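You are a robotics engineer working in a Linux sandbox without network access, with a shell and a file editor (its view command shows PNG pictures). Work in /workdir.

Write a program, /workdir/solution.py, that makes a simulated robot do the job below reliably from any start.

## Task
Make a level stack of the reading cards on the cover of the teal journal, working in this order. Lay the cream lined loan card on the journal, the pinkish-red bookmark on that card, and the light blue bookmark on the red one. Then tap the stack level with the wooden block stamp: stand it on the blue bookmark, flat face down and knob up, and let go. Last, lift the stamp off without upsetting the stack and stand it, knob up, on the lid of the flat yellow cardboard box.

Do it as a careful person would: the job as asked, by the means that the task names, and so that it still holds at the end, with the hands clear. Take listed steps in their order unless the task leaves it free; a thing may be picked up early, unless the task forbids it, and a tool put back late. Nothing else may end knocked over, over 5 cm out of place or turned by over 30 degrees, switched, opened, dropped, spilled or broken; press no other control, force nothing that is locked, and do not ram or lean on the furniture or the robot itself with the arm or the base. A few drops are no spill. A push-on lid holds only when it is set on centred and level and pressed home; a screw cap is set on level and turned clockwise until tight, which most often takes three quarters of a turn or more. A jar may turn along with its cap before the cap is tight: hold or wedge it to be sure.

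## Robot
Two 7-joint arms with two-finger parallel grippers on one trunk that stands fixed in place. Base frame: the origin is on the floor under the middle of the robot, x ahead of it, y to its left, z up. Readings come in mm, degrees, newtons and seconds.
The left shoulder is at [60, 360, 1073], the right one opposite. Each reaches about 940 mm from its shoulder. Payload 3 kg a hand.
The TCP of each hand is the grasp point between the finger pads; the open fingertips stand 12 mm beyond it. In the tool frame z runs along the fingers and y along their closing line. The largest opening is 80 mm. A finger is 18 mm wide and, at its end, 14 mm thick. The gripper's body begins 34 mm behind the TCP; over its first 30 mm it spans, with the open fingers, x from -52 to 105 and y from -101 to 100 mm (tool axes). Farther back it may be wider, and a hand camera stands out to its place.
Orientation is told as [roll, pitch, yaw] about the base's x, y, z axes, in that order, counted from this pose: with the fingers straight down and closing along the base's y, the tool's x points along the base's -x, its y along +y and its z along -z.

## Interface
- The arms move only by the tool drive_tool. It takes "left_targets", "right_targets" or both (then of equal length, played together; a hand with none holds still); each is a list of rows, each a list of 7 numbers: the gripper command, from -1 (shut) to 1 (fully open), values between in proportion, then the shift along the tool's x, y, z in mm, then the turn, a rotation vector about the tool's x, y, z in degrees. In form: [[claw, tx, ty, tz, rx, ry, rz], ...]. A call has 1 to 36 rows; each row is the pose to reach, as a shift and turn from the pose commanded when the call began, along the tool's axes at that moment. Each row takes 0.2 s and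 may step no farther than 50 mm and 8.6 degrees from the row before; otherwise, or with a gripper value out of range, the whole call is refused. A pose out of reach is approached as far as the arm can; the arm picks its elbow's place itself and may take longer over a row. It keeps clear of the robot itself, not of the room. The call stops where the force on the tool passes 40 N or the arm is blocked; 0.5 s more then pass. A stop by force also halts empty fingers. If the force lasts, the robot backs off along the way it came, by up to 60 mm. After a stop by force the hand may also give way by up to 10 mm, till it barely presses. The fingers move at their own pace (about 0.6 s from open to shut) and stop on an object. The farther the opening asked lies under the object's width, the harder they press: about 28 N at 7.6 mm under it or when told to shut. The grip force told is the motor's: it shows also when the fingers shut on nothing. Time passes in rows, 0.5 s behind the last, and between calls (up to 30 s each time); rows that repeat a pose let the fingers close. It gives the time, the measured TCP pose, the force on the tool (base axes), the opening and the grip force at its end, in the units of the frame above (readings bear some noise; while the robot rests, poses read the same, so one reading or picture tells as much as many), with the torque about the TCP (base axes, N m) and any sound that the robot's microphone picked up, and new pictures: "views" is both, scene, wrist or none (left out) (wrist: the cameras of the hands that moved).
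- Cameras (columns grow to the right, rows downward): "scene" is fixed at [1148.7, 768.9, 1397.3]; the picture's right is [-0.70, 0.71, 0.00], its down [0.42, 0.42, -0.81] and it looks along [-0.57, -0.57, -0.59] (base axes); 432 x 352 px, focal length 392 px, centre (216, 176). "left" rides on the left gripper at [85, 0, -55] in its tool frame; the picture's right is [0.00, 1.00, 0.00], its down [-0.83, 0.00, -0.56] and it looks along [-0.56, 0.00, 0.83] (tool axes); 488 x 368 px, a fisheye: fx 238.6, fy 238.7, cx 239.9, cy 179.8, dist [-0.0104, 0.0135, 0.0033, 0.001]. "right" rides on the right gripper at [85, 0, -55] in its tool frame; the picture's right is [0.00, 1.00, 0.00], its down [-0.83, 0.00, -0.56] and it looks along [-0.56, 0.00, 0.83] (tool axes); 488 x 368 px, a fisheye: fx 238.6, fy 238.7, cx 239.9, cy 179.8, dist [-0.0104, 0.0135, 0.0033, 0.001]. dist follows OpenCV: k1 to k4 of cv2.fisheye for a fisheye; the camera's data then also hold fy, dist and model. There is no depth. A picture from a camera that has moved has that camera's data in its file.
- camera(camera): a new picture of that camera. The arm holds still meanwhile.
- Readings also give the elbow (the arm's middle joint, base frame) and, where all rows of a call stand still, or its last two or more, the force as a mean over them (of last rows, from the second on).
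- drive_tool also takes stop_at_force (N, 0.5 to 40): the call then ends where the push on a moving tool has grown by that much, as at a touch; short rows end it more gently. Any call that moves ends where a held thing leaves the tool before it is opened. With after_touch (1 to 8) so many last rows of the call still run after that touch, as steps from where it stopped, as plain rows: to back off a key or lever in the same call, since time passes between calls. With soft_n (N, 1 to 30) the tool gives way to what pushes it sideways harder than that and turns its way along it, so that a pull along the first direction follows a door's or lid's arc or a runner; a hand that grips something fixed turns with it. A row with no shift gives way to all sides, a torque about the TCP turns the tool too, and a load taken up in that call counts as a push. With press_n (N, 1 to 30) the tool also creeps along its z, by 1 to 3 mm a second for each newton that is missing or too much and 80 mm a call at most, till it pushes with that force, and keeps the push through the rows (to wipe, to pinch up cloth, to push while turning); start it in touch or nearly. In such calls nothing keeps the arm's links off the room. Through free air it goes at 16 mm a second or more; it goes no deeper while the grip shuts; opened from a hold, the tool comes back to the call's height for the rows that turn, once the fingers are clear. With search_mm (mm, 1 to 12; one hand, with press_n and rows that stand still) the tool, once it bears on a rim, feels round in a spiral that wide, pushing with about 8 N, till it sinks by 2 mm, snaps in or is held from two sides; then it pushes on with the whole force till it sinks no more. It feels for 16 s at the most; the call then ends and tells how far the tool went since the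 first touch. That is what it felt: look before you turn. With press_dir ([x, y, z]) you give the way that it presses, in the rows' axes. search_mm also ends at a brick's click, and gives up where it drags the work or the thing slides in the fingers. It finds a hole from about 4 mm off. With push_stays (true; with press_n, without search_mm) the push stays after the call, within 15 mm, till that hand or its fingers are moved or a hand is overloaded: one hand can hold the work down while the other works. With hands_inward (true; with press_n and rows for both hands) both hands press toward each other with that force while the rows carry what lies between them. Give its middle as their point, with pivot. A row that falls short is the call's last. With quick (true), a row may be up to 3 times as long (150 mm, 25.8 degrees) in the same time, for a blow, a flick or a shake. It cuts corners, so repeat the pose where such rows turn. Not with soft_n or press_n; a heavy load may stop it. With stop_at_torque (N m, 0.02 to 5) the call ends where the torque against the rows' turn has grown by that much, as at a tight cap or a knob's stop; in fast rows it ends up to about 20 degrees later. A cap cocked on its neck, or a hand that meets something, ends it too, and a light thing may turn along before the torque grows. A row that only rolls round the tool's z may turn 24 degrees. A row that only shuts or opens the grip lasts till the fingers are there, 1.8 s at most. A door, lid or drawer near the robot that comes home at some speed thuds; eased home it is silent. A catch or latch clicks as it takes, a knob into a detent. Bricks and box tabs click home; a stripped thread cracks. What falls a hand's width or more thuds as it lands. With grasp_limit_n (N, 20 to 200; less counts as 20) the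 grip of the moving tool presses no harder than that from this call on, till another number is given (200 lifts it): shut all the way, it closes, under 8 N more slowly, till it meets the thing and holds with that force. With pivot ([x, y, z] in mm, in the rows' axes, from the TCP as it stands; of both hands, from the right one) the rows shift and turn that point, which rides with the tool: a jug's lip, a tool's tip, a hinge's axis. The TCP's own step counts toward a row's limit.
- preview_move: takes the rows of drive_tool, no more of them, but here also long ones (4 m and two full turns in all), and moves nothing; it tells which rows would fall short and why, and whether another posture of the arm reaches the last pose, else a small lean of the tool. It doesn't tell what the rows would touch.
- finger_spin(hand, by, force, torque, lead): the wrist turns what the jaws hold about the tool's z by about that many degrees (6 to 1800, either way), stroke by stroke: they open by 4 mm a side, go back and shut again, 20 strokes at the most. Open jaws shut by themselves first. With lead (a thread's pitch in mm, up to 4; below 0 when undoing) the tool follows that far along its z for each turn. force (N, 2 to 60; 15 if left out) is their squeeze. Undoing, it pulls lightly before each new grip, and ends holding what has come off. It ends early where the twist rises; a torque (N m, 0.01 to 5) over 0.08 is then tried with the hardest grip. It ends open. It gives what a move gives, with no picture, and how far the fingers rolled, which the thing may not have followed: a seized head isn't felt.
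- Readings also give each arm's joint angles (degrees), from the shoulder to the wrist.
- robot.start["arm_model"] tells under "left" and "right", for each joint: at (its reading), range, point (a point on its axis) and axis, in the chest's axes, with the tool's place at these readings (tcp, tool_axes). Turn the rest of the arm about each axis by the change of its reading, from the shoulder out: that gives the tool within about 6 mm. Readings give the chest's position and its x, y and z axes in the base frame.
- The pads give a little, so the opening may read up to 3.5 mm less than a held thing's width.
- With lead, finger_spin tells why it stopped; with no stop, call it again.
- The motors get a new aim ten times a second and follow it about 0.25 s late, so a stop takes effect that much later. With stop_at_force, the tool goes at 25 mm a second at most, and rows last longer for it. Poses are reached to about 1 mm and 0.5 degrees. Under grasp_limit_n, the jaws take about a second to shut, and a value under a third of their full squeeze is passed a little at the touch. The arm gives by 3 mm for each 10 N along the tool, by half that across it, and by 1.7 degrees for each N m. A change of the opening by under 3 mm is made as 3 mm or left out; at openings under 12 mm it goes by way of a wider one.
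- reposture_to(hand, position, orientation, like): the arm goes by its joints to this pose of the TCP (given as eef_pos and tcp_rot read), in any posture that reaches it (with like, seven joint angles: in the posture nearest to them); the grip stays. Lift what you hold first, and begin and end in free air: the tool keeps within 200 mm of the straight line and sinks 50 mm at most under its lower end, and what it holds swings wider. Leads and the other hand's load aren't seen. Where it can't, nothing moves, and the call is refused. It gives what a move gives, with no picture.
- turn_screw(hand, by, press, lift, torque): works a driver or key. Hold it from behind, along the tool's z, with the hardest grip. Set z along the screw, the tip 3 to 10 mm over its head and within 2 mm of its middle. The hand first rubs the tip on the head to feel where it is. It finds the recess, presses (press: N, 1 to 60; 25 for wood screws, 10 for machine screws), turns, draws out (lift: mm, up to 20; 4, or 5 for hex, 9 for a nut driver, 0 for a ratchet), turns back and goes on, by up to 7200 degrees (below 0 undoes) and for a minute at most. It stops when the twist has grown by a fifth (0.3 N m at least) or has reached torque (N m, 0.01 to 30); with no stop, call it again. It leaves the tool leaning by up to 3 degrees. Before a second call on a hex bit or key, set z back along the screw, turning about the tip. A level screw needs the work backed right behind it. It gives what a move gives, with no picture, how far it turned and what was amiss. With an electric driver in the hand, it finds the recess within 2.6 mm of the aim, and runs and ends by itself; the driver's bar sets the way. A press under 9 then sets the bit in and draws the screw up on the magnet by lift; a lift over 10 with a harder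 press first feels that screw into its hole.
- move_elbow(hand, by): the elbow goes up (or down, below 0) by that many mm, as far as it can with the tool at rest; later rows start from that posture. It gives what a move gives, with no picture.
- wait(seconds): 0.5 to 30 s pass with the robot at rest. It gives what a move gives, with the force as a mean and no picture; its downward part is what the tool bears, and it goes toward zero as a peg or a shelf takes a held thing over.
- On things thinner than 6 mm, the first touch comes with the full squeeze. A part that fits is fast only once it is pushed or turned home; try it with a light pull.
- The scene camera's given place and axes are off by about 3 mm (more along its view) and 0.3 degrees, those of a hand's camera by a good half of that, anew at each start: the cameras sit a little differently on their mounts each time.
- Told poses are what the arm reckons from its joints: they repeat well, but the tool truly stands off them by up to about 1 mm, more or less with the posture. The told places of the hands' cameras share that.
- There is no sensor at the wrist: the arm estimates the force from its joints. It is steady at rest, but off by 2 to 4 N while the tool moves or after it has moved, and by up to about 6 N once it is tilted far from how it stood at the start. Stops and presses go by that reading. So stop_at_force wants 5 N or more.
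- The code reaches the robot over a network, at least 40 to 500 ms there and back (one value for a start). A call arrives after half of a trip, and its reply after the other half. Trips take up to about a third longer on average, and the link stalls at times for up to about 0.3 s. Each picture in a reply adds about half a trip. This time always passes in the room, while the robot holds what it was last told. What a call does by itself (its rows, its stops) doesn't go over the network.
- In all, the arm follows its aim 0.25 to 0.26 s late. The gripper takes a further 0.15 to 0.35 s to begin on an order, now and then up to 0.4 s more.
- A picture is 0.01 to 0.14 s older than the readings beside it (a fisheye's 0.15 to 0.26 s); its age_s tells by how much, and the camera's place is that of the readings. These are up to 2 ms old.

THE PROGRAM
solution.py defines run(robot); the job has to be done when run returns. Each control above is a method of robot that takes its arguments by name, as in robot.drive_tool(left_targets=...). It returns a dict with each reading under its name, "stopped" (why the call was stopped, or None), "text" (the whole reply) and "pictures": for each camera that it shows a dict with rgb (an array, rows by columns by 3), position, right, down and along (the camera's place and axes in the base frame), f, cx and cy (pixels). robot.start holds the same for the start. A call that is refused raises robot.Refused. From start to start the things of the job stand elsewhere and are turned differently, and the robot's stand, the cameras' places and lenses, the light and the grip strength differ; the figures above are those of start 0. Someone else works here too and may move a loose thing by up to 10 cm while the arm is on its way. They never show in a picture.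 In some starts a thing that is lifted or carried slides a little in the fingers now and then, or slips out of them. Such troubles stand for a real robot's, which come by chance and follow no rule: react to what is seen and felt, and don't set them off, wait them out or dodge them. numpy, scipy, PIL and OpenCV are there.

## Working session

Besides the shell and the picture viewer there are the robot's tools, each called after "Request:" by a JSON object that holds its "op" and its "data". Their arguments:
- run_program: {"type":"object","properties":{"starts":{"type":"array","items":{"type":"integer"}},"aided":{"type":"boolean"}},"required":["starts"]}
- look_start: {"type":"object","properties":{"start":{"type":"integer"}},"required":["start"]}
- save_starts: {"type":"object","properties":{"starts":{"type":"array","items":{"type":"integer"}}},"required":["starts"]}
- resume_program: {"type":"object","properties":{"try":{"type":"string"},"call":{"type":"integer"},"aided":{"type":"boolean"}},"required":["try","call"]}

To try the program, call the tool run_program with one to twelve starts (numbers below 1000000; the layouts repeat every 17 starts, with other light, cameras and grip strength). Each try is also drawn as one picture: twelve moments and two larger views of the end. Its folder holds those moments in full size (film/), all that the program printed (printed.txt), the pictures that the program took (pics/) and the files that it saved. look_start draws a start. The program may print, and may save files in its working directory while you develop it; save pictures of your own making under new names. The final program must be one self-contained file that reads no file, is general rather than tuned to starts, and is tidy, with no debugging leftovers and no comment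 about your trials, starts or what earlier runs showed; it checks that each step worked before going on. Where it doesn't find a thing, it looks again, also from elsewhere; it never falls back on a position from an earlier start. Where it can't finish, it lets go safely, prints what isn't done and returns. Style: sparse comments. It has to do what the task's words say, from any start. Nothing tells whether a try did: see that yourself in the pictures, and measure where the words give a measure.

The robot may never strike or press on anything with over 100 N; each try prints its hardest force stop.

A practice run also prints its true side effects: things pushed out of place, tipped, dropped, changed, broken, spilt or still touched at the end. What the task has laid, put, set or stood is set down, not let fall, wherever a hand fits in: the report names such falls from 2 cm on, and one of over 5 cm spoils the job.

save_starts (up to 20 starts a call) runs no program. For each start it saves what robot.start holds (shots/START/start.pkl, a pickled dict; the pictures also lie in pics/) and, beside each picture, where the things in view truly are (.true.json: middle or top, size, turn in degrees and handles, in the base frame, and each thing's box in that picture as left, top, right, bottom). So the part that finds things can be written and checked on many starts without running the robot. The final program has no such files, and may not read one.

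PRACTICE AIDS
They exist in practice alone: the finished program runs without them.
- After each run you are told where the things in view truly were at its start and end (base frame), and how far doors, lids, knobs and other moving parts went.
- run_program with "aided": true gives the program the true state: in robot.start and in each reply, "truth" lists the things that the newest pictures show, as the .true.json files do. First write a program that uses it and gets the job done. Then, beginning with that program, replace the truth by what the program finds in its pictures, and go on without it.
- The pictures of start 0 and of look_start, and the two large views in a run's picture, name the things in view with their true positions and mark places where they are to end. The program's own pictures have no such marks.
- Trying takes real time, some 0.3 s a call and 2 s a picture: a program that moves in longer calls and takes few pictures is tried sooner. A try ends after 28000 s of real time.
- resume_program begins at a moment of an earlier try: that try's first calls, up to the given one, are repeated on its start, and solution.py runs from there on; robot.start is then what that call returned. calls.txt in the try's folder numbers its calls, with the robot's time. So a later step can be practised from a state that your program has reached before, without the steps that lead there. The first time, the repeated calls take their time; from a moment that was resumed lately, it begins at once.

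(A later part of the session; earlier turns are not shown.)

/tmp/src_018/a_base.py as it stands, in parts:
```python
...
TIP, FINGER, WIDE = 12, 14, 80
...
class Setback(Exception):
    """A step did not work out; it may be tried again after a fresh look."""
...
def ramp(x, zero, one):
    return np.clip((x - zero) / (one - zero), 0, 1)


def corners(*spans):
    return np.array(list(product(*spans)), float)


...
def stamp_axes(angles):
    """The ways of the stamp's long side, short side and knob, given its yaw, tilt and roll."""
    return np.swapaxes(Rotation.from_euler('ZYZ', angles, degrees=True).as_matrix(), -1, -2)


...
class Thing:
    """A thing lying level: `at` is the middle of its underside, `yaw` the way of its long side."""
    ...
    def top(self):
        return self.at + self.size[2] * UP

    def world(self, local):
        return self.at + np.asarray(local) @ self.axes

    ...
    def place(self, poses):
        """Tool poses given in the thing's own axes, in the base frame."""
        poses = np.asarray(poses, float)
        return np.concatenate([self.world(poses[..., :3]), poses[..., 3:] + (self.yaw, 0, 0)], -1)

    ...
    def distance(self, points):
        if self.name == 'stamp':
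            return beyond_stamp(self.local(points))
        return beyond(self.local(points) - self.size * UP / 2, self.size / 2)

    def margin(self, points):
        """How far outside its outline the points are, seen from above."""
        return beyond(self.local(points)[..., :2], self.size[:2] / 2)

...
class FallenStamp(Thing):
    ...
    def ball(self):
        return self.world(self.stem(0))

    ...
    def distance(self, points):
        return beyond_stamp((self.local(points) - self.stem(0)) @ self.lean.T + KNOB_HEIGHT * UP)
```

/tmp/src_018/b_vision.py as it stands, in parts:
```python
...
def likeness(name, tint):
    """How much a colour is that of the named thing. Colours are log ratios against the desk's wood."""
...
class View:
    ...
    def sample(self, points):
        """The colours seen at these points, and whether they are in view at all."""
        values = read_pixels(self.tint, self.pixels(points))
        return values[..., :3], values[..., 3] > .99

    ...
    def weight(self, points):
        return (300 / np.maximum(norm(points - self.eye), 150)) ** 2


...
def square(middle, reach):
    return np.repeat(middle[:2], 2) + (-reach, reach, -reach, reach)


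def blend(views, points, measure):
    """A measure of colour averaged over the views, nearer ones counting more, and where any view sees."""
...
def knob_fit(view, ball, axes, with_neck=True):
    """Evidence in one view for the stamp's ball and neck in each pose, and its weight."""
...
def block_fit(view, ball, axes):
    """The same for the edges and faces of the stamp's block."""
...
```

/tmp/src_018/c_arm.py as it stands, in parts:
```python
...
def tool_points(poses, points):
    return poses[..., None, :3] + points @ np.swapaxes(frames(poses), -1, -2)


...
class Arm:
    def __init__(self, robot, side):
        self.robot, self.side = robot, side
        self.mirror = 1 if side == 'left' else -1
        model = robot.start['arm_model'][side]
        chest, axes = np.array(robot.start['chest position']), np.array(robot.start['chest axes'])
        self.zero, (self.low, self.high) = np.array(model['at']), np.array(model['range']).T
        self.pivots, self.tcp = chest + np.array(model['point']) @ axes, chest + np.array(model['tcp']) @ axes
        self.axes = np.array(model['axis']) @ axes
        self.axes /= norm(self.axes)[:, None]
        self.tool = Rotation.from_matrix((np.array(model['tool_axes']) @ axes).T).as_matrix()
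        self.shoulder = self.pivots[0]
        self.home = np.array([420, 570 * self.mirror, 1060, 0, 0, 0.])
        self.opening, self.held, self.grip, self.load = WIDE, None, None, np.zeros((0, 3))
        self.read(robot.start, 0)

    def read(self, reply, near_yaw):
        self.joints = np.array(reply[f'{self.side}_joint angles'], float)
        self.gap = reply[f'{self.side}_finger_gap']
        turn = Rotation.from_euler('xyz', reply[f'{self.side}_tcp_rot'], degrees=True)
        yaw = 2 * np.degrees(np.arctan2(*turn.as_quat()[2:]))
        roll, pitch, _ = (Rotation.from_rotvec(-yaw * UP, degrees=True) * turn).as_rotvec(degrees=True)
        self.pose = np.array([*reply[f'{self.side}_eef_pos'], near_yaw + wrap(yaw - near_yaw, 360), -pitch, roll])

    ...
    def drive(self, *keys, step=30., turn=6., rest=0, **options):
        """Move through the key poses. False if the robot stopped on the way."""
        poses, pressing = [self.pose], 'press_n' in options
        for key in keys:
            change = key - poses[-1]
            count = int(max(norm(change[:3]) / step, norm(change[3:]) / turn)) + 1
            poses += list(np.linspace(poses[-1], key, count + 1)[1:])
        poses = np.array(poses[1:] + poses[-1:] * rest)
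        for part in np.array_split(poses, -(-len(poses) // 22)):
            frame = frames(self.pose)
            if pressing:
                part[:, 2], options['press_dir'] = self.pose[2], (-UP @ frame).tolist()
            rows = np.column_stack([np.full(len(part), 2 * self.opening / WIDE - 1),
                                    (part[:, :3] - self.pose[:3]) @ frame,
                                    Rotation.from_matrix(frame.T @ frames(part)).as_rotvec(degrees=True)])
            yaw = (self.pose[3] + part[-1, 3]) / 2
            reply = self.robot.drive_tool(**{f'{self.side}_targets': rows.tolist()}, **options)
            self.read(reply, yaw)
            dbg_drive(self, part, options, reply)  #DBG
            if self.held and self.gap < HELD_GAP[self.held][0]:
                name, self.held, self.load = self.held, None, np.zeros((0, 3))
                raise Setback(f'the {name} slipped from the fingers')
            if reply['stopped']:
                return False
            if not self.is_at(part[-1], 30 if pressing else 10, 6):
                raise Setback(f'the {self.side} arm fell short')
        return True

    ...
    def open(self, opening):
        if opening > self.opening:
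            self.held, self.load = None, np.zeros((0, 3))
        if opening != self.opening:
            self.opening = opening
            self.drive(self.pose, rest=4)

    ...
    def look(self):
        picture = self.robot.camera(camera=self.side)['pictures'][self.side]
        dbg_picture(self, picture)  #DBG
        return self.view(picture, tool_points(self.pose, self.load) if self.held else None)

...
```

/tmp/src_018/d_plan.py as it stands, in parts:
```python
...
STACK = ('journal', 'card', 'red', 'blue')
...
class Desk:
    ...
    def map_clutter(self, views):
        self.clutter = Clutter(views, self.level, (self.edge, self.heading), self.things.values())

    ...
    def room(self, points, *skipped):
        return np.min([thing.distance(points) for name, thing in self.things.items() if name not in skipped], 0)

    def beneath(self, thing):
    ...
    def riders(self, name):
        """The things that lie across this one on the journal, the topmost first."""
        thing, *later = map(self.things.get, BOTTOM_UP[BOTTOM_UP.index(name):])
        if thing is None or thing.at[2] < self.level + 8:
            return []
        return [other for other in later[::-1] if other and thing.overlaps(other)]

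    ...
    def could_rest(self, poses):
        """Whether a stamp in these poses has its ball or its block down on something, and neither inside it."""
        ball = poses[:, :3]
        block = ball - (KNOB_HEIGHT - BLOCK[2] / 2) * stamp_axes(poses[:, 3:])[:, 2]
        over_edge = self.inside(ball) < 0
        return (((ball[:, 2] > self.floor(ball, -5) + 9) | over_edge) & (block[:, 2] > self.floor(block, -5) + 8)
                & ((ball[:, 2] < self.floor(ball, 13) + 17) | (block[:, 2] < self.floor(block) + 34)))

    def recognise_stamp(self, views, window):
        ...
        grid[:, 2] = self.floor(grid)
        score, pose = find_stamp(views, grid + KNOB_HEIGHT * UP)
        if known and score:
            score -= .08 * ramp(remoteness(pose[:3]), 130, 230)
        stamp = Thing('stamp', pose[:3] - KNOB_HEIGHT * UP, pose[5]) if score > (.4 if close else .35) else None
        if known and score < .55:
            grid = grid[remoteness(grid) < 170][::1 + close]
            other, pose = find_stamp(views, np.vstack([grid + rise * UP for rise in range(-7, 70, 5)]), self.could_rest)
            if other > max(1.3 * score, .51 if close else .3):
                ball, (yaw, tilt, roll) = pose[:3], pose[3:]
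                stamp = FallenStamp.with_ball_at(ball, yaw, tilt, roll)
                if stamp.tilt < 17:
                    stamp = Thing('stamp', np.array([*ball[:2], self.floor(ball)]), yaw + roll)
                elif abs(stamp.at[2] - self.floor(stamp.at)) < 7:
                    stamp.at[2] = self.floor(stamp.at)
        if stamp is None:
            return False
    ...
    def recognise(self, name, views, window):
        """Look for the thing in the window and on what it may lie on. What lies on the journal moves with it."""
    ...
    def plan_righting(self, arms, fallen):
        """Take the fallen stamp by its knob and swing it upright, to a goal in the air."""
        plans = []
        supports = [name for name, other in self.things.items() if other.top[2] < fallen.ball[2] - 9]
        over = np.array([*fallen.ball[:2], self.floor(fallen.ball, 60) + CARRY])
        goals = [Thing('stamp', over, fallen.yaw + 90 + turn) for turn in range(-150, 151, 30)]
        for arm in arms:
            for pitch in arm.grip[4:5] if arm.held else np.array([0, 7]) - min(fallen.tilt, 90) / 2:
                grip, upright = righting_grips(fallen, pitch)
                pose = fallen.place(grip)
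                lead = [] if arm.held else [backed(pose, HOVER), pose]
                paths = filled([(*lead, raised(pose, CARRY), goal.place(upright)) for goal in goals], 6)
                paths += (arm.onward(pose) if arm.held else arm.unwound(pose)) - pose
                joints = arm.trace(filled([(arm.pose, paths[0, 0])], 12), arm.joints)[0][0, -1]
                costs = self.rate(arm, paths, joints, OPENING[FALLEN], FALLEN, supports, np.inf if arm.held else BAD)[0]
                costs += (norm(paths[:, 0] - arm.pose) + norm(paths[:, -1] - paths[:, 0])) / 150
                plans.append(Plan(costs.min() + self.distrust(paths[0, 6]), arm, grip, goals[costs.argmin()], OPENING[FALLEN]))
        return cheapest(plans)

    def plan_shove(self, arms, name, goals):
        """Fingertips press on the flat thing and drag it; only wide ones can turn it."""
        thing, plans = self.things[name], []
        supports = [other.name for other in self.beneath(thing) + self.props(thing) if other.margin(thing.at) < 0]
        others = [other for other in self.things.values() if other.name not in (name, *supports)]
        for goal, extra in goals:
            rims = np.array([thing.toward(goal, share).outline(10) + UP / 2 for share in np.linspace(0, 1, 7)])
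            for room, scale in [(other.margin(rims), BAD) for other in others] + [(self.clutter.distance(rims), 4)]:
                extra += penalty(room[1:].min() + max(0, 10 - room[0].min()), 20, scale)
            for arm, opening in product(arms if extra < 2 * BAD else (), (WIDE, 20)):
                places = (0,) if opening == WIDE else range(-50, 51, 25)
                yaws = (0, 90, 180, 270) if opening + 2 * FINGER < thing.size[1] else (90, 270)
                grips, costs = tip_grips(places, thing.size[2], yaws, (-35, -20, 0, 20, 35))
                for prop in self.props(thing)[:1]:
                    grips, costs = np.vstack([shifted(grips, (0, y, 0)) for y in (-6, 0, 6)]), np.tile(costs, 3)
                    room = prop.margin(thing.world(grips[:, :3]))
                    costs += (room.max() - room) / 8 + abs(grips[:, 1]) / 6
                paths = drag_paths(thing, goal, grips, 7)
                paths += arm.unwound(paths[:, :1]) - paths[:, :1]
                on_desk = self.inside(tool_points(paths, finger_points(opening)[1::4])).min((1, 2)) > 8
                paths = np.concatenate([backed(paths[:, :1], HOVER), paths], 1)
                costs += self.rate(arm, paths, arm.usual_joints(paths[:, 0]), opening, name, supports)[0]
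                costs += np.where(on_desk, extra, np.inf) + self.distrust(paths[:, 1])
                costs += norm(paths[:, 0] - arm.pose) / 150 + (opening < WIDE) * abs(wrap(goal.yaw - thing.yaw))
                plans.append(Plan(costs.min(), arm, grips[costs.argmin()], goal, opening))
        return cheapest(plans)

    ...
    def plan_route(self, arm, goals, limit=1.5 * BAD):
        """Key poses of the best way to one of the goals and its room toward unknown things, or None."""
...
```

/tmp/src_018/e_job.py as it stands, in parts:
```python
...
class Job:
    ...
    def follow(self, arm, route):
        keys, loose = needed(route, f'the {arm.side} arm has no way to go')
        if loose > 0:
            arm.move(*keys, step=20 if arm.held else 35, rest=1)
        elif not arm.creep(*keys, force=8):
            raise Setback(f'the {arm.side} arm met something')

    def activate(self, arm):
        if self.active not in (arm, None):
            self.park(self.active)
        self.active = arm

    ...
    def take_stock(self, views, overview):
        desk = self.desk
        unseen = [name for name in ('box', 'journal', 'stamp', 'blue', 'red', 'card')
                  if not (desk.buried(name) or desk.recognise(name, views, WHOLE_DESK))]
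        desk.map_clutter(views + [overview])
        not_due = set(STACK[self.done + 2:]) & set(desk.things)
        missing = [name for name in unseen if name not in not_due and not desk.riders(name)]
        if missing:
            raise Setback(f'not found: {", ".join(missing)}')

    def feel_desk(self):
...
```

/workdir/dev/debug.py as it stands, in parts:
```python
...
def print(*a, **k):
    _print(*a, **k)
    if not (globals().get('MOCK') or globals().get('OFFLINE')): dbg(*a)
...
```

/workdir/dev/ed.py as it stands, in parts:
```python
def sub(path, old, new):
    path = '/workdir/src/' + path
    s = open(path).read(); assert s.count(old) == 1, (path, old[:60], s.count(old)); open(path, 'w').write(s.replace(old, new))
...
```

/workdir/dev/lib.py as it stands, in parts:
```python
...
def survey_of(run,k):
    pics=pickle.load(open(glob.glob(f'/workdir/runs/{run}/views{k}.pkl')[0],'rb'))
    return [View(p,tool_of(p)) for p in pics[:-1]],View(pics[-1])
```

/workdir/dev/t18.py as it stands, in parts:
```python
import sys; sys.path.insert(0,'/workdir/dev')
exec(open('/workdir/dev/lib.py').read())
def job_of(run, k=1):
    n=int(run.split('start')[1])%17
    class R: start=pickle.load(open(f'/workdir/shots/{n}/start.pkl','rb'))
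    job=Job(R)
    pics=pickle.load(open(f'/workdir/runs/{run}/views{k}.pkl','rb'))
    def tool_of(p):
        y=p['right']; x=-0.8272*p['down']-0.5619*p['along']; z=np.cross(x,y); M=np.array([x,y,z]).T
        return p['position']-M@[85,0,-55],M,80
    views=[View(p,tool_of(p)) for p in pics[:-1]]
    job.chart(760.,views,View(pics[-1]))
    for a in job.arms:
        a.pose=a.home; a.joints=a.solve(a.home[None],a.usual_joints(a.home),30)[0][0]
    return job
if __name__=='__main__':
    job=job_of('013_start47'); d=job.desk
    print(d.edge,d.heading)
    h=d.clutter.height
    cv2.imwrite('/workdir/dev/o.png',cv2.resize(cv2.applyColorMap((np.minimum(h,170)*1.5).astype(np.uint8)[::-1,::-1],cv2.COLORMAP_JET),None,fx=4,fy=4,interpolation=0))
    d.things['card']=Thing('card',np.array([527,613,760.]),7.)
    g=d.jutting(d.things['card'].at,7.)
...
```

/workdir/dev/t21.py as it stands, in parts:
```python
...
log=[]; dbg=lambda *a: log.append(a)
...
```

```bash
cd /workdir && cat dev/lib.py; cat > dev/t23.py <<'E'
import sys; sys.argv=sys.argv[:1]
exec(open('/workdir/dev/t21.py').read())
run='018_start10'
job=job_of(run); d=job.desk
for i in range(1,4): d.things[STACK[i]]=Thing(STACK[i],d.things[STACK[i-1]].top,d.things['journal'].yaw)
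for k in (3,4,5):
    V,S=survey_of(run,k); log.clear()
    T=corners(range(718,731,2),range(146,159,2),(770,773,776),(-16,-12,-8),(108,112,116),(90,))
    ax=stamp_axes(T[:,3:]); tot=0;W=0
    for v in V:
        if v.weight(T[0,:3])>.3:
            a,w=knob_fit(v,T[:,:3],ax); b,w2=block_fit(v,T[:,:3],ax); tot=tot+a*w+b*w2; W=W+w+w2
    sc=tot/(W+.3); p=T[sc.argmax()]; print(k,sc.max().round(2),p,d.could_rest(p[None]), blend(V,p[None,:3],lambda t:likeness('stamp',t))[0])
    ax=stamp_axes(p[None,3:]); ax0=stamp_axes(np.zeros((1,3)))
    for v in V:
        if v.weight(p[:3])>.3: print('   ',v.eye.round(),v.sample(p[None,:3])[1],v.sample(p[None,:3])[0].round(2),[round(float(x[0][0]),2) for x in (knob_fit(v,p[None,:3],ax0,False),knob_fit(v,p[None,:3],ax),block_fit(v,p[None,:3],ax))],round(float(v.weight(p[:3])),1))
E
OMP_NUM_THREADS=1 python3 dev/t23.py
```

```text
import sys,glob,time; sys.path.insert(0,'/workdir/dev')
from data import *
OFFLINE=True
for f in sorted(glob.glob('/workdir/src/*.py'))+['/workdir/dev/debug.py']: exec(compile(open(f).read(),f,'exec'))
from PIL import Image
def survey_sets(pattern='*'):
    """(label, wrist views, scene view, truth)"""
    for n,rs,T in surveys():
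        if glob.fnmatch.fnmatch(f'006_start{n}',pattern):
            pics=[r['pictures'][c] for r in rs for c in('left','right')]
            yield f'006_start{n}',[View(p,tool_of(p)) for p in pics],View(rs[0]['pictures']['scene']),T
    for f in sorted(glob.glob(f'/workdir/runs/{pattern}/views1.pkl')):
        pics=pickle.load(open(f,'rb')); n=int(f.split('start')[1].split('/')[0])
        yield f.split('/')[-2],[View(p,tool_of(p)) for p in pics[:-1]],View(pics[-1]),truth_of(n)
def crops(views,at,half=30,scale=3):
    out=[]
    for v in views:
        u=v.pixels(np.array(at,float)); im=cv2.getRectSubPix(np.asarray(v.picture['rgb']),(2*half,2*half),(float(np.clip(u[0],0,487)),float(np.clip(u[1],0,367))))
        if v.sample(np.array([at],float))[1][0]: out.append(cv2.resize(im,None,fx=scale,fy=scale,interpolation=cv2.INTER_CUBIC))
    return out
def look(run,k,mask=True):
    L=pickle.load(open(glob.glob(f'/workdir/runs/{run}/look{int(k):03d}.pkl')[0],'rb'))
    return View(L['picture'],(L['pose'][:3],frames(L['pose']),L['gap']),tool_points(L['pose'],L['load']) if L['held'] and mask else None),L
def survey_of(run,k):
    pics=pickle.load(open(glob.glob(f'/workdir/runs/{run}/views{k}.pkl')[0],'rb'))
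    return [View(p,tool_of(p)) for p in pics[:-1]],View(pics[-1])
3 0.23 [726. 154. 770.  -8. 112.  90.] [ True] [1.]
    [ 535.  230. 1124.] [ True] [[-0.09 -0.01  0.02]] [0.34, 0.15, 0.44] 0.5
    [ 534.  430. 1126.] [ True] [[-0.25  0.02  0.08]] [0.0, 0.06, 0.42] 0.4
4 0.27 [726. 154. 770.  -8. 112.  90.] [ True] [1.]
    [ 434.  199. 1147.] [ True] [[-0.01 -0.01  0.01]] [0.57, 0.22, 0.31] 0.4
    [ 605.  140. 1105.] [ True] [[-0.17  0.01  0.05]] [0.46, 0.34, 0.41] 0.7
    [ 604.  339. 1106.] [ True] [[-0.13  0.01  0.05]] [0.08, 0.18, 0.41] 0.6
    [ 555.  539. 1105.] [ True] [[-0.43  0.03  0.13]] [-0.18, 0.02, 0.42] 0.3
    [ 604. -142. 1104.] [ True] [[-0.11  0.01  0.05]] [-0.07, 0.14, 0.31] 0.4
5 0.26 [726. 154. 770.  -8. 112.  90.] [ True] [1.]
    [ 398.  245. 1155.] [ True] [[ 0.05 -0.01 -0.01]] [0.38, 0.13, 0.34] 0.3
    [ 570.  185. 1115.] [ True] [[-0.11  0.01  0.05]] [0.55, 0.34, 0.47] 0.6
    [ 569.  384. 1115.] [ True] [[-0.33  0.01  0.08]] [0.08, 0.08, 0.38] 0.5
    [ 570. -187. 1115.] [ True] [[-0.17  0.02  0.05]] [-0.22, 0.04, 0.29] 0.3
```

```bash
cd /workdir && for f in runs/01[5-8]*/log.txt; do awk -v f=$f '/flat box/{s=1} /picture/{s=0} s&&/\] stamp/{a=$4} s&&/fallen stamp/{ if ($5>1.3*a) print substr(f,6,12), a, $5, $6,$7,$8,$9,$10,$11 }' $f; done; grep -c "not found" runs/01[5-8]*/log.txt | grep -v ":0"
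```

```text
015_start47/ 0.12 0.24 [476. 15.5 760.2 199. ] 
015_start47/ 0.15 0.21 [486. 32. 760.2 184. ] 
015_start47/ 0.14 0.22 [485.5 32. 760.2 187. ] 
015_start55/ 0.13 0.23 [ 872.5 -370. 759.7 113. ]
015_start55/ 0.14 0.23 [ 873.5 -370. 759.7 112. ]
015_start55/ 0.14 0.29 [ 904. -184. 759.7 7. ]
015_start55/ 0.15 0.27 [1023.5 -317.5 759.7 204. ] 
015_start55/ 0.15 0.26 [ 903.5 -184. 759.7 9. ]
015_start55/ 0.13 0.28 [ 903. -184.5 759.7 6. ]
015_start55/ 0.14 0.26 [1023.5 -318. 759.7 205. ] 
015_start55/ 0.13 0.29 [ 903. -183.5 759.7 6. ]
015_start58/ 0.17 0.37 [ 590. -104. 760.9 144. ]
015_start58/ 0.17 stamp right 5.2 [ 26. 0. 17.
016_start69/ 0.22 0.43 [735.5 -97.5 773. 8. 91. 94.
016_start69/ 0.22 stamp right 14.1 [24. 0. 17. 0.
016_start69/ 0.23 0.45 [ 692.5 -180.5 773. 52. 93.
016_start69/ 0.23 stamp right 12.3 [ 24. 0. 15.
016_start69/ 0.24 0.42 [ 770.5 -135. 772. 59. 94.
016_start69/ 0.24 stamp right 18.1 [ 21. 1. 17.
017_start80/ 0.28 0.5 [653. -50.5 774.5 257. 91. 92.
017_start80/ 0.28 stamp right 14.6 [ 24. 0. 16.
017_start80/ 0.27 0.46 [626.5 -58. 775. 264. 90. 88.
017_start80/ 0.27 stamp right 9.5 [ 26. 0. 19.
017_start80/ 0.18 0.56 [674. 65. 791.5 43. 73. 92.
017_start80/ 0.18 is no way to handle the fallen
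017_start80/ 0.27 0.52 [675. 64. 789.5 41. 76. 96.
017_start80/ 0.27 is no way to handle the fallen
017_start80/ 0.28 0.49 [675. 61.5 789.5 42. 73. 98.
017_start80/ 0.28 stamp left 27.6 [ 18. 0. 39.
017_start80/ 0.23 0.54 [673.5 65. 791.5 42. 73. 92.
017_start80/ 0.23 is no way to handle the fallen
017_start80/ 0.25 0.53 [674.5 64. 791.5 41. 75. 99.
017_start80/ 0.25 stamp left 30.5 [18. 0. 38. 0.
017_start80/ 0.27 0.5 [674. 62.5 792. 42. 75. 99.
017_start80/ 0.27 stamp left 32.0 [ 18. 0. 38.
017_start80/ 0.18 0.57 [674. 64. 790. 42. 74. 92.]
017_start80/ 0.18 is no way to handle the fallen
017_start80/ 0.29 0.53 [674. 63.5 791.5 41. 75. 95.
017_start80/ 0.29 is no way to handle the fallen
017_start80/ 0.26 0.49 [673.5 65.5 793. 43. 75. 98.
017_start80/ 0.26 stamp left 32.9 [18. 0. 37. 0.
017_start82/ 0.28 0.43 [744. 0.5 773.4 304. 89. 89.
017_start82/ 0.28 stamp left 15.9 [-0. 0. 17. 0.
018_start0/l 0.26 0.52 [687. 25. 771.1 238. 89. 91.
018_start0/l 0.26 stamp left 7.8 [ 26. 0. 19.
018_start1/l 0.26 0.48 [767.5 175. 774.4 99. 94. 90.
018_start1/l 0.26 stamp left 14.5 [ 24. 0. 15.
018_start16/ 0.19 0.48 [738. 118. 769.6 132. 90. 92.
018_start16/ 0.19 stamp left 8.1 [ 26. 0. 19.
018_start16/ 0.28 0.42 [620.5 31.5 769.6 222. 110. 2.
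018_start16/ 0.28 stamp left 8.4 [ 26. 0. 18.
018_start4/l 0.42 0.59 [ 661.6 -405.5 839.9 272. 6.
018_start5/l 0.2 0.4 [754.5 251.5 771.4 62. 95. 85.
018_start5/l 0.2 stamp left 15.0 [-0. 0. 17. 0.
018_start5/l 0.2 0.5 [613. 137. 793.7 86. 68. 90.
runs/015_start45/log.txt:11
runs/015_start47/log.txt:8
runs/015_start55/log.txt:10
runs/018_start10/log.txt:2
runs/018_start14/log.txt:11
```

```bash
cd /workdir && cat > /tmp/e.py <<'E'
import sys; sys.path.insert(0,'/workdir/dev')
from ed import *
sub('d_plan.py', """        return np.min([thing.distance(points) for name, thing in self.things.items() if name not in skipped], 0)
""", """        distances = [thing.distance(points) for name, thing in self.things.items() if name not in skipped]
        return np.min(distances or [np.full(points.shape[:-1], np.inf)], 0)
""")
sub('d_plan.py', """        supports = [name for name, other in self.things.items() if other.top[2] < fallen.ball[2] - 9]
""", """        supports = [name for name, other in self.things.items()
                    if other.top[2] < fallen.ball[2] - 9 and other.margin(fallen.ball) < 60]
""")
sub('d_plan.py', """                    room = prop.margin(thing.world(grips[:, :3]))
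                    costs += (room.max() - room) / 8 + abs(grips[:, 1]) / 6
""", """                    room = prop.margin(tool_points(thing.place(grips), finger_points(opening)[1::4])).min(1)
                    costs += 8 * ramp(room, 50, 0) + abs(grips[:, 1]) / 6
""")
sub('d_plan.py', ".51 if close else .3):", ".51 if close else .34):")
sub('c_arm.py', """        self.opening, self.held, self.grip, self.load = WIDE, None, None, np.zeros((0, 3))
""", """        self.opening, self.held, self.grip, self.load = WIDE, None, None, np.zeros((0, 3))
        self.slips = []
""")
sub('c_arm.py', """                raise Setback(f'the {name} slipped from the fingers')
""", """                self.slips.append(self.pose[:2])
                raise Setback(f'the {name} slipped from the fingers')
""")
sub('e_job.py', """        missing = [name for name in unseen if name not in not_due and not desk.riders(name)]
        if missing:
            raise Setback(f'not found: {", ".join(missing)}')
""", """        for name in unseen:
            if name not in not_due and not desk.riders(name):
                self.search(name)
                desk.map_clutter(views + [overview])

    def search(self, name):
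        \"\"\"Look from close by for a thing that the survey missed, all round where each hand last lost its hold.\"\"\"
        for arm in self.arms:
            for slip, shift in product(arm.slips[-1:], corners((-90, 50), (-75, 75))):
                pose = np.array([*slip + shift, self.desk.level + 125, 0, 0, 0])
                self.activate(arm)
                if route := self.desk.plan_route(arm, [pose]):
                    self.follow(arm, route)
                    if self.desk.recognise(name, [arm.look()], square(pose, 130)):
                        return
        raise Setback(f'not found: {name}')
""")
E
python3 /tmp/e.py; grep -n "finger_points(opening)\[1::4\]" src/*.py; python3 - <<'E'
import numpy as np
TIP=12;FINGER=14
def finger_points(opening):
    return np.array([(x, side * (opening / 2 + y), z) for side in (-1, 1) for x in (-9, 0, 9)
                     for y, z in ((0, TIP), (FINGER, TIP), (FINGER, -5), (25, -22))], float)
print(finger_points(20)[1::4])
E
grep -ln " -\?35$\| -\?60$" runs/*/log.txt
```

```text
src/d_plan.py:312:                    room = prop.margin(tool_points(thing.place(grips), finger_points(opening)[1::4])).min(1)
src/d_plan.py:316:                on_desk = self.inside(tool_points(paths, finger_points(opening)[1::4])).min((1, 2)) > 8
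[[ -9. -24.  12.]
 [  0. -24.  12.]
 [  9. -24.  12.]
 [ -9.  24.  12.]
 [  0.  24.  12.]
 [  9.  24.  12.]]
runs/016_start66/log.txt
runs/018_start14/log.txt
```

```bash
cd /workdir && grep -n " -\?35$\| -\?60$\|plan \|Setback\|DONE" runs/016_start66/log.txt | cut -c1-150 | head -40; echo; grep -l "plan \(red\|blue\).*\] \(80\|20\) " runs/01[3-8]*/log.txt; grep -h "plan \(red\|blue\).*\] \(80\|20\) " runs/01[3-8]*/log.txt | cut -c1-150
```

```text
58:[26 53s] plan card left 0.9 [  0.   0.  13. 270.   0.   0.] 80 [592. 376. 760.] 20
80:[38 90s] plan card left 1.5 [ 25.   0.  13. 270.   0.   0.] 20 [526. 379. 760.] 22
143:[70 186s] DONE 1
144:[70 186s] plan red left 1.7 [  0.   0.  12. 180.   0.   0.] 52 [645. 189. 779.] 179
177:[88 220s] flat red 0.49 0.31 [624.  184.  760.3] 179.4 35
178:[88 220s] flat red 0.49 0.26 [614.1 187.8 760.3] 173.0 -35
179:[88 220s] flat red 0.56 0.13 [624.4 186.7 760.3] 167.0 -60
180:[88 220s] flat red 0.56 0.32 [623.6 179.6 760.3] 179.5 60
188:[91 226s] DONE 2
189:[91 226s] plan blue left 7.2 [  3.   0.  14.   0. -15.   0.] 52 [643. 187. 782.] 359
222:[110 269s] DONE 3
223:[110 269s] plan stamp left 1.9 [  0.   0.  60. 300.   0.   0.] 60 [643. 185. 785.] 359
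229:[113 276s] plan stamp left 2.0 [  0.   0.  60. 300.   0.   0.] 60 [643. 185. 785.] 359
252:[126 302s] DONE 4
253:[126 302s] plan stamp right 16.5 [  0.   0.  60. 105.  50.   0.] 60 [ 842. -378.  782.] 213
306:[156 403s] flat blue 0.52 0.32 [565.5 189.1 760.3] -1.6 35
307:[156 403s] flat blue 0.52 0.35 [561.8 183.3 760.3] -1.0 -35
308:[156 403s] flat blue 0.58 0.4 [561.4 178.9 760.3] -1.0 -60
309:[156 403s] flat blue 0.58 0.34 [561.1 193.8 760.3] -2.0 60
310:[156 403s] flat blue 0.48 0.37 [642.5 176.5 760.3] -2.2 -60
311:[156 403s] flat blue 0.48 0.33 [643.  191.  760.3] -2.0 60
316:[158 407s] flat blue 0.48 0.21 [578.9 178.4 760.3] -0.1 -60
317:[158 407s] flat blue 0.48 0.21 [578.9 193.5 760.3] -3.1 60
325:[161 414s] DONE 5

runs/013_start45/log.txt
runs/014_start10/log.txt
runs/014_start11/log.txt
runs/014_start12/log.txt
runs/014_start3/log.txt
runs/014_start6/log.txt
runs/014_start7/log.txt
runs/014_start8/log.txt
runs/016_start45/log.txt
runs/016_start71/log.txt
runs/018_start14/log.txt
runs/018_start16/log.txt
[134 278s] plan red left 23.6 [  0.   7.  18.  90. -35.   0.] 20 [661.  35. 760.] 179
[179 366s] plan red left 24.3 [-25.  -4.  17. 270. -20.   0.] 20 [598.  92. 760.] 178
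[243 486s] plan red left 26.1 [-25.  -4.  17. 270. -20.   0.] 20 [598.  92. 760.] 179
[269 534s] plan red left 25.6 [  0.   7.  18.  90. -35.   0.] 20 [661.  35. 760.] 179
[314 622s] plan red left 27.0 [-25.  -4.  17. 270. -20.   0.] 20 [598.  92. 760.] 179
[62 122s] plan red left 10.7 [ 0.  0. 15. 90.  0.  0.] 20 [707.  14. 760.] 179
[65 138s] plan red left 9.1 [ 0.  0. 15. 90.  0.  0.] 20 [707.  14. 760.] 179
[236 512s] plan red left 9.0 [50.  0. 15. 90.  0.  0.] 20 [776. 232. 760.] 324
[62 102s] plan red left 16.0 [ 25.   0.  15. 270.   0.   0.] 20 [727. 489. 760.] 137
[73 126s] plan red left 5.5 [ 0.  0. 15. 90.  0.  0.] 80 [724. 549. 760.] 108
[77 139s] plan red left 12.4 [50.  0. 15. 90.  0.  0.] 20 [726. 519. 760.] 108
[80 144s] plan red left 12.4 [50.  0. 15. 90.  0.  0.] 20 [726. 519. 760.] 108
[62 122s] plan red left 6.9 [  0.   0.  15. 270.   0.   0.] 80 [621. 297. 760.] 266
[198 410s] plan red right 8.0 [ 50.   0.  15. 180.   0.   0.] 20 [659. -66. 760.] 221
[87 150s] plan red left 8.0 [ 50.   0.  15. 270.   0.   0.] 20 [724. 165. 760.] 98
[210 383s] plan red right 8.8 [-50.   0.  15.   0.   0.   0.] 20 [705. -85. 760.] 25
[214 403s] plan red right 5.5 [-50.   0.  15.   0.   0.   0.] 20 [705. -85. 760.] 25
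[226 426s] plan red right 4.8 [-50.   0.  15.   0.   0.   0.] 20 [705. -85. 760.] 23
[166 320s] plan red left 7.1 [-50.   0.  15. 270.   0.   0.] 20 [724.  63. 760.] 57
[169 329s] plan red left 6.8 [-50.   0.  15. 270.   0.   0.] 20 [724.  63. 760.] 57
[63 129s] plan red left 10.1 [-50.   0.  15. 270.   0.   0.] 20 [698.  -4. 760.] 65
[115 242s] plan red left 6.5 [ 0.  6. 15. 90.  0.  0.] 80 [634.  95. 760.] 174
[120 226s] plan blue right 8.6 [-50.   0.  15. 270.   0.   0.] 20 [ 577. -205.  760.] 98
[152 279s] plan blue left 6.9 [  0.  -6.  15. 270.   0.   0.] 80 [686. 114. 760.] 57
[201 395s] plan red left 6.1 [ 0.  0. 15. 90.  0.  0.] 80 [676.  95. 760.] 201
[203 424s] plan red left 2.5 [ 0.  0. 15. 90.  0.  0.] 80 [676.  95. 760.] 201
```

```bash
cd /workdir && grep -n "Setback" runs/015_start45/log.txt | head -3; sed -n 1,3p runs/015_start45/calls.txt; cat dev/exp_drop.py; grep -n "Setback" runs/017_start80/log.txt | head -4
```

```text
194:[97 220s] Setback: the blue slipped from the fingers
272:[123 255s] Setback: not found: blue
340:[144 291s] Setback: not found: blue
1 1.9 s drive_tool
2 2.0 s camera
3 4.1 s drive_tool

def run(robot):
    global STEPS
    job = Job(robot)
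    def truth(tag):
        r = robot.camera(camera='scene')
        for t in r['truth']:
            if any(k in t['name'] for k in ('bookmark', 'stamp', 'journal', 'plate box')): dbg('TRUTH', tag, {k: v for k, v in t.items() if k not in ('box', 'boxes', 'size', 'handles')})
    rng = np.random.default_rng(int(np.asarray(robot.start['pictures']['left']['rgb']).sum()) % 100000)
    job.survey()
    desk = job.desk
    for cycle in range(3):
        name = 'stamp' if cycle == 1 else 'red'
        try:
            if name == 'red':
                j = desk.things['journal']
                for _ in range(200):
                    p, n = rim(j.size, 10); i = rng.integers(len(p)); yaw = rng.uniform(0, 360)
                    goal = Thing(name, j.world(p[i] + n[i] * rng.uniform(0, 35)) + 18 * UP, yaw)
                    o = goal.outline(8) - 17 * UP
                    if desk.props(goal) and desk.room(o, name, 'journal').min() > 15 and desk.inside(o).min() > 10 and desk.clutter.distance(o).min() > 15 and desk.plan_carry(job.arms, name, [(goal, 0)]): break
                plan = job.approach(name, lambda: desk.plan_carry(job.arms, name, [(goal, 0)]))
                arm = plan.arm
                job.pick(arm, desk.things[name], plan.grip)
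                job.travel(arm, raised(arm.unwound(goal.place(arm.grip)), CARRY))
                arm.open(50)
                STEPS = (('red', 'journal', 'x'),)
            else:
                plan = job.approach(name, lambda: desk.plan_carry(job.arms, name, [(desk.things[name], 0)]))
                arm = plan.arm
                job.pick(arm, desk.things[name], plan.grip)
                spots = desk.free_spots('stamp', [arm], desk.things['stamp'].at, 20)
                job.put(arm, lambda: spots)
                st = desk.things['stamp']
                grips = np.array([(0, 0, 60, 90, 0, 0), (0, 0, 60, 270, 0, 0.)])
                g = grips[desk.rate_grips(arm, st, grips, 60)[0].argmin()]
                job.travel(arm, backed(arm.unwound(st.place(g)), HOVER))
                job.pick(arm, st, g)
                arm.move(raised(arm.pose, -22) + (0, 0, 0, 0, 0, 0) + np.array([0, 0, 10, 0, 20, 0]), raised(arm.pose, -22) + np.array([0, 0, 0, 0, 45, 0]), step=5, turn=4)
                arm.open(50)
                arm.move(arm.pose, rest=5)
                STEPS = (('stamp', 'box', 'x'),)
        except Setback as e:
            print('EXPERIMENT', e); job.recover(); job.survey(); continue
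        truth('dropped')
        job.done = job.moves = job.corrections = 0
        lost, setbacks = True, 0
        for _ in range(6):
            try:
                if lost:
                    job.recover()
                    if setbacks > 1: break
                    job.survey(); lost = False
                if job.done or name == 'stamp' and FALLEN not in desk.things: break
                job.advance(); truth('after')
            except (Setback, robot.Refused) as e:
                print('Setback', e); lost = True; setbacks += 1
        print('cycle', cycle, name, 'done', job.done, FALLEN in desk.things)
        if lost: return
289:[147 303s] Setback: the stamp slipped from the fingers
348:[187 396s] Setback: the fallen stamp was not felt to arrive
414:[232 497s] Setback: the stamp slipped from the fingers
454:[258 539s] Setback: there is no way to handle the fallen stamp
```

```bash
cd /workdir
cat dev/all.sh; (time dev/all.sh -s 3) 2>&1 | cut -c1-170 | head -24
```

```text
#!/bin/bash
cd /workdir; export OMP_NUM_THREADS=1 OPENBLAS_NUM_THREADS=1
python3 dev/mock.py 0 1 2 3 4 5 6 7 8 "$@" > /tmp/a.txt 2>&1 &
python3 dev/mock.py 9 10 11 12 13 14 15 16 "$@" > /tmp/b.txt 2>&1; wait
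cat /tmp/a.txt /tmp/b.txt | grep -v '\] edge' | cut -c1-260
0 calls 352 pics 82 sim 593s cpu 46s margin 13 | caL1 caL1 reL2 blL9 stL17 stL6 faR22 faR6 UPR0 stR2 faR15 faR2 UPR0 stR2 faR16 faR2 UPR0 stR3 | ['lay [0.] [675. 191. 777
1 calls 219 pics 47 sim 388s cpu 27s margin 11 | caL1 caL1 reL2 blL2 stL5 stR14 faR9 faR2 UPR0 stR11 | ['lay [0.] [598.  63. 777.] -66']
2 calls 355 pics 83 sim 611s cpu 44s margin 3 | caL1 caL1 reR2 blR2 stR3 stR4 faR17 faR2 UPR0 stR3 faR11 faR2 UPR0 stR2 faR34 faR3 UPR0 stR2 | ['lay [2.4] [582.  38. 777.
3 calls 135 pics 28 sim 243s cpu 11s margin 18 | caL2 reL2 blL5 stL14 stR6 | ['lay [0.] [681. -44. 777.] -99']
4 calls 289 pics 65 sim 505s cpu 36s margin 17 | caL5 caL1 reL21 blL7 stL2 stR8 faL16 faL5 UPR0 stR6 faR16 faR3 UPR0 stR2 | ['lay [0.] [646. 172. 777.] -93']
5 calls 462 pics 113 sim 804s cpu 76s margin 14 | caL1 caL1 caL6 caL1 caL1 reL2 reL8 blL3 stL3 faL23 faL3 UPR0 stL2 faL16 faL5 UPR0 stL2 faL16 faL4 UPR0 stL2 stR15 | ['la
6 calls 380 pics 147 sim 543s cpu 61s margin 13 | caL1 caL1 caL4 caL5 reL3 blL3 stL12 | ['lay [0.] [785.  87. 777.] 2'] Setback: there is no way to handle the fallen stam
7 calls 490 pics 123 sim 834s cpu 51s margin 14 | caL1 caL1 reL2 blL6 stL3 faL16 faL4 UPR0 stL2 stR9 faL8 UPR0 faL8 UPR0 stR7 faR8 UPR0 stR2 faR12 faR3 UPR0 stR2 faR11 fa
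8 calls 529 pics 135 sim 906s cpu 53s margin 11 | caL1 caL1 reL2 reL8 blL7 stL3 faL16 faL2 UPR0 stL2 faL7 UPR0 faR7 UPR0 stR3 faR15 faR2 UPR0 stR4 stR4 faR13 faL8 UPR0 st
9 calls 198 pics 44 sim 344s cpu 21s margin 17 | caL1 caL1 reL4 blR8 stL8 stR6 faR7 UPR0 stR2 | ['lay [0.] [692. -30. 777.] -116']
10 calls 269 pics 60 sim 473s cpu 31s margin 16 | caL1 caL1 caL3 reL2 blR9 stL8 stR8 faL15 faL3 UPR0 stR9 | ['lay [0.] [616. 172. 777.] -120']
11 calls 263 pics 67 sim 473s cpu 27s margin 0 | caL1 caL1 caL2 reL2 blL3 stL1 stL7 faR9 UPR0 stR7 | ['lay [0.3] [644. 249. 777.] 17'] Setback: the right arm has no way t
12 calls 298 pics 73 sim 515s cpu 30s margin 7 | caL1 caL1 reR3 blR5 stL9 stL6 faR9 UPR0 faR9 UPR0 stR2 faR12 faR6 UPR0 stR2 | ['lay [0.3] [696. 105. 777.] -17']
13 calls 148 pics 32 sim 249s cpu 21s margin 6 | caL1 caL5 caL0 reL2 blL8 stL1 stL4 | ['lay [0.] [615. 195. 777.] -82']
14 calls 605 pics 157 sim 1013s cpu 70s margin 4 | caL5 caL1 caL0 reL6 blL18 blL7 stL2 faL22 faL3 UPR0 stL2 faL8 UPR0 stL2 faL27 faL7 UPR0 stL2 stL4 faR7 UPR0 stR2 faL20 
15 calls 204 pics 44 sim 392s cpu 22s margin 11 | caL1 caL0 reL2 blL7 stL2 faL7 UPR0 stL2 stR16 | ['lay [0.4] [649. 194. 777.] 0']
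16 calls 598 pics 150 sim 998s cpu 83s margin 10 | caL2 caL2 caL4 caL8 caL2 caL0 reL3 blL3 stL11 faR19 faR6 UPR0 stR4 faL15 faL3 UPR0 stL2 faL8 UPR0 stL2 stL7 faL14 faL3 

real	7m15.950s
user	12m12.370s
sys	0m4.974s
```

```bash
cd /workdir && cat /tmp/a.txt /tmp/b.txt | grep -v '\] edge' | sed 's/.*| \[.lay[^]]*\][^]]*\][^]]*\]//' | tr '|' '\n' | sed 's/Setback: the stamp slipped from the fingers//g; s/Setback: the fallen stamp slipped from the fingers//g' | cut -c1-300 | cat -n | head -30; grep -n "slip" dev/mock.py | cut -c1-220
```

```text
     1	
     2	
     3	
     4	
     5	
     6	
     7	 Setback: there is no way to handle the fallen stamp Setback: there is no way to handle the fallen stamp Setback: there is no way to handle the fallen stamp
     8	
     9	
    10	
    11	
    12	 Setback: the right arm has no way to go
    13	
    14	
    15	
    16	
    17	
149:              '|', [l.split('] ', 1)[1][:40] for l in text.splitlines() if '] lay' in l][-1:], *[l for l in text.splitlines() if l.startswith(('Setback', 'Not done')) and 'slipped' not in l][:3])
```

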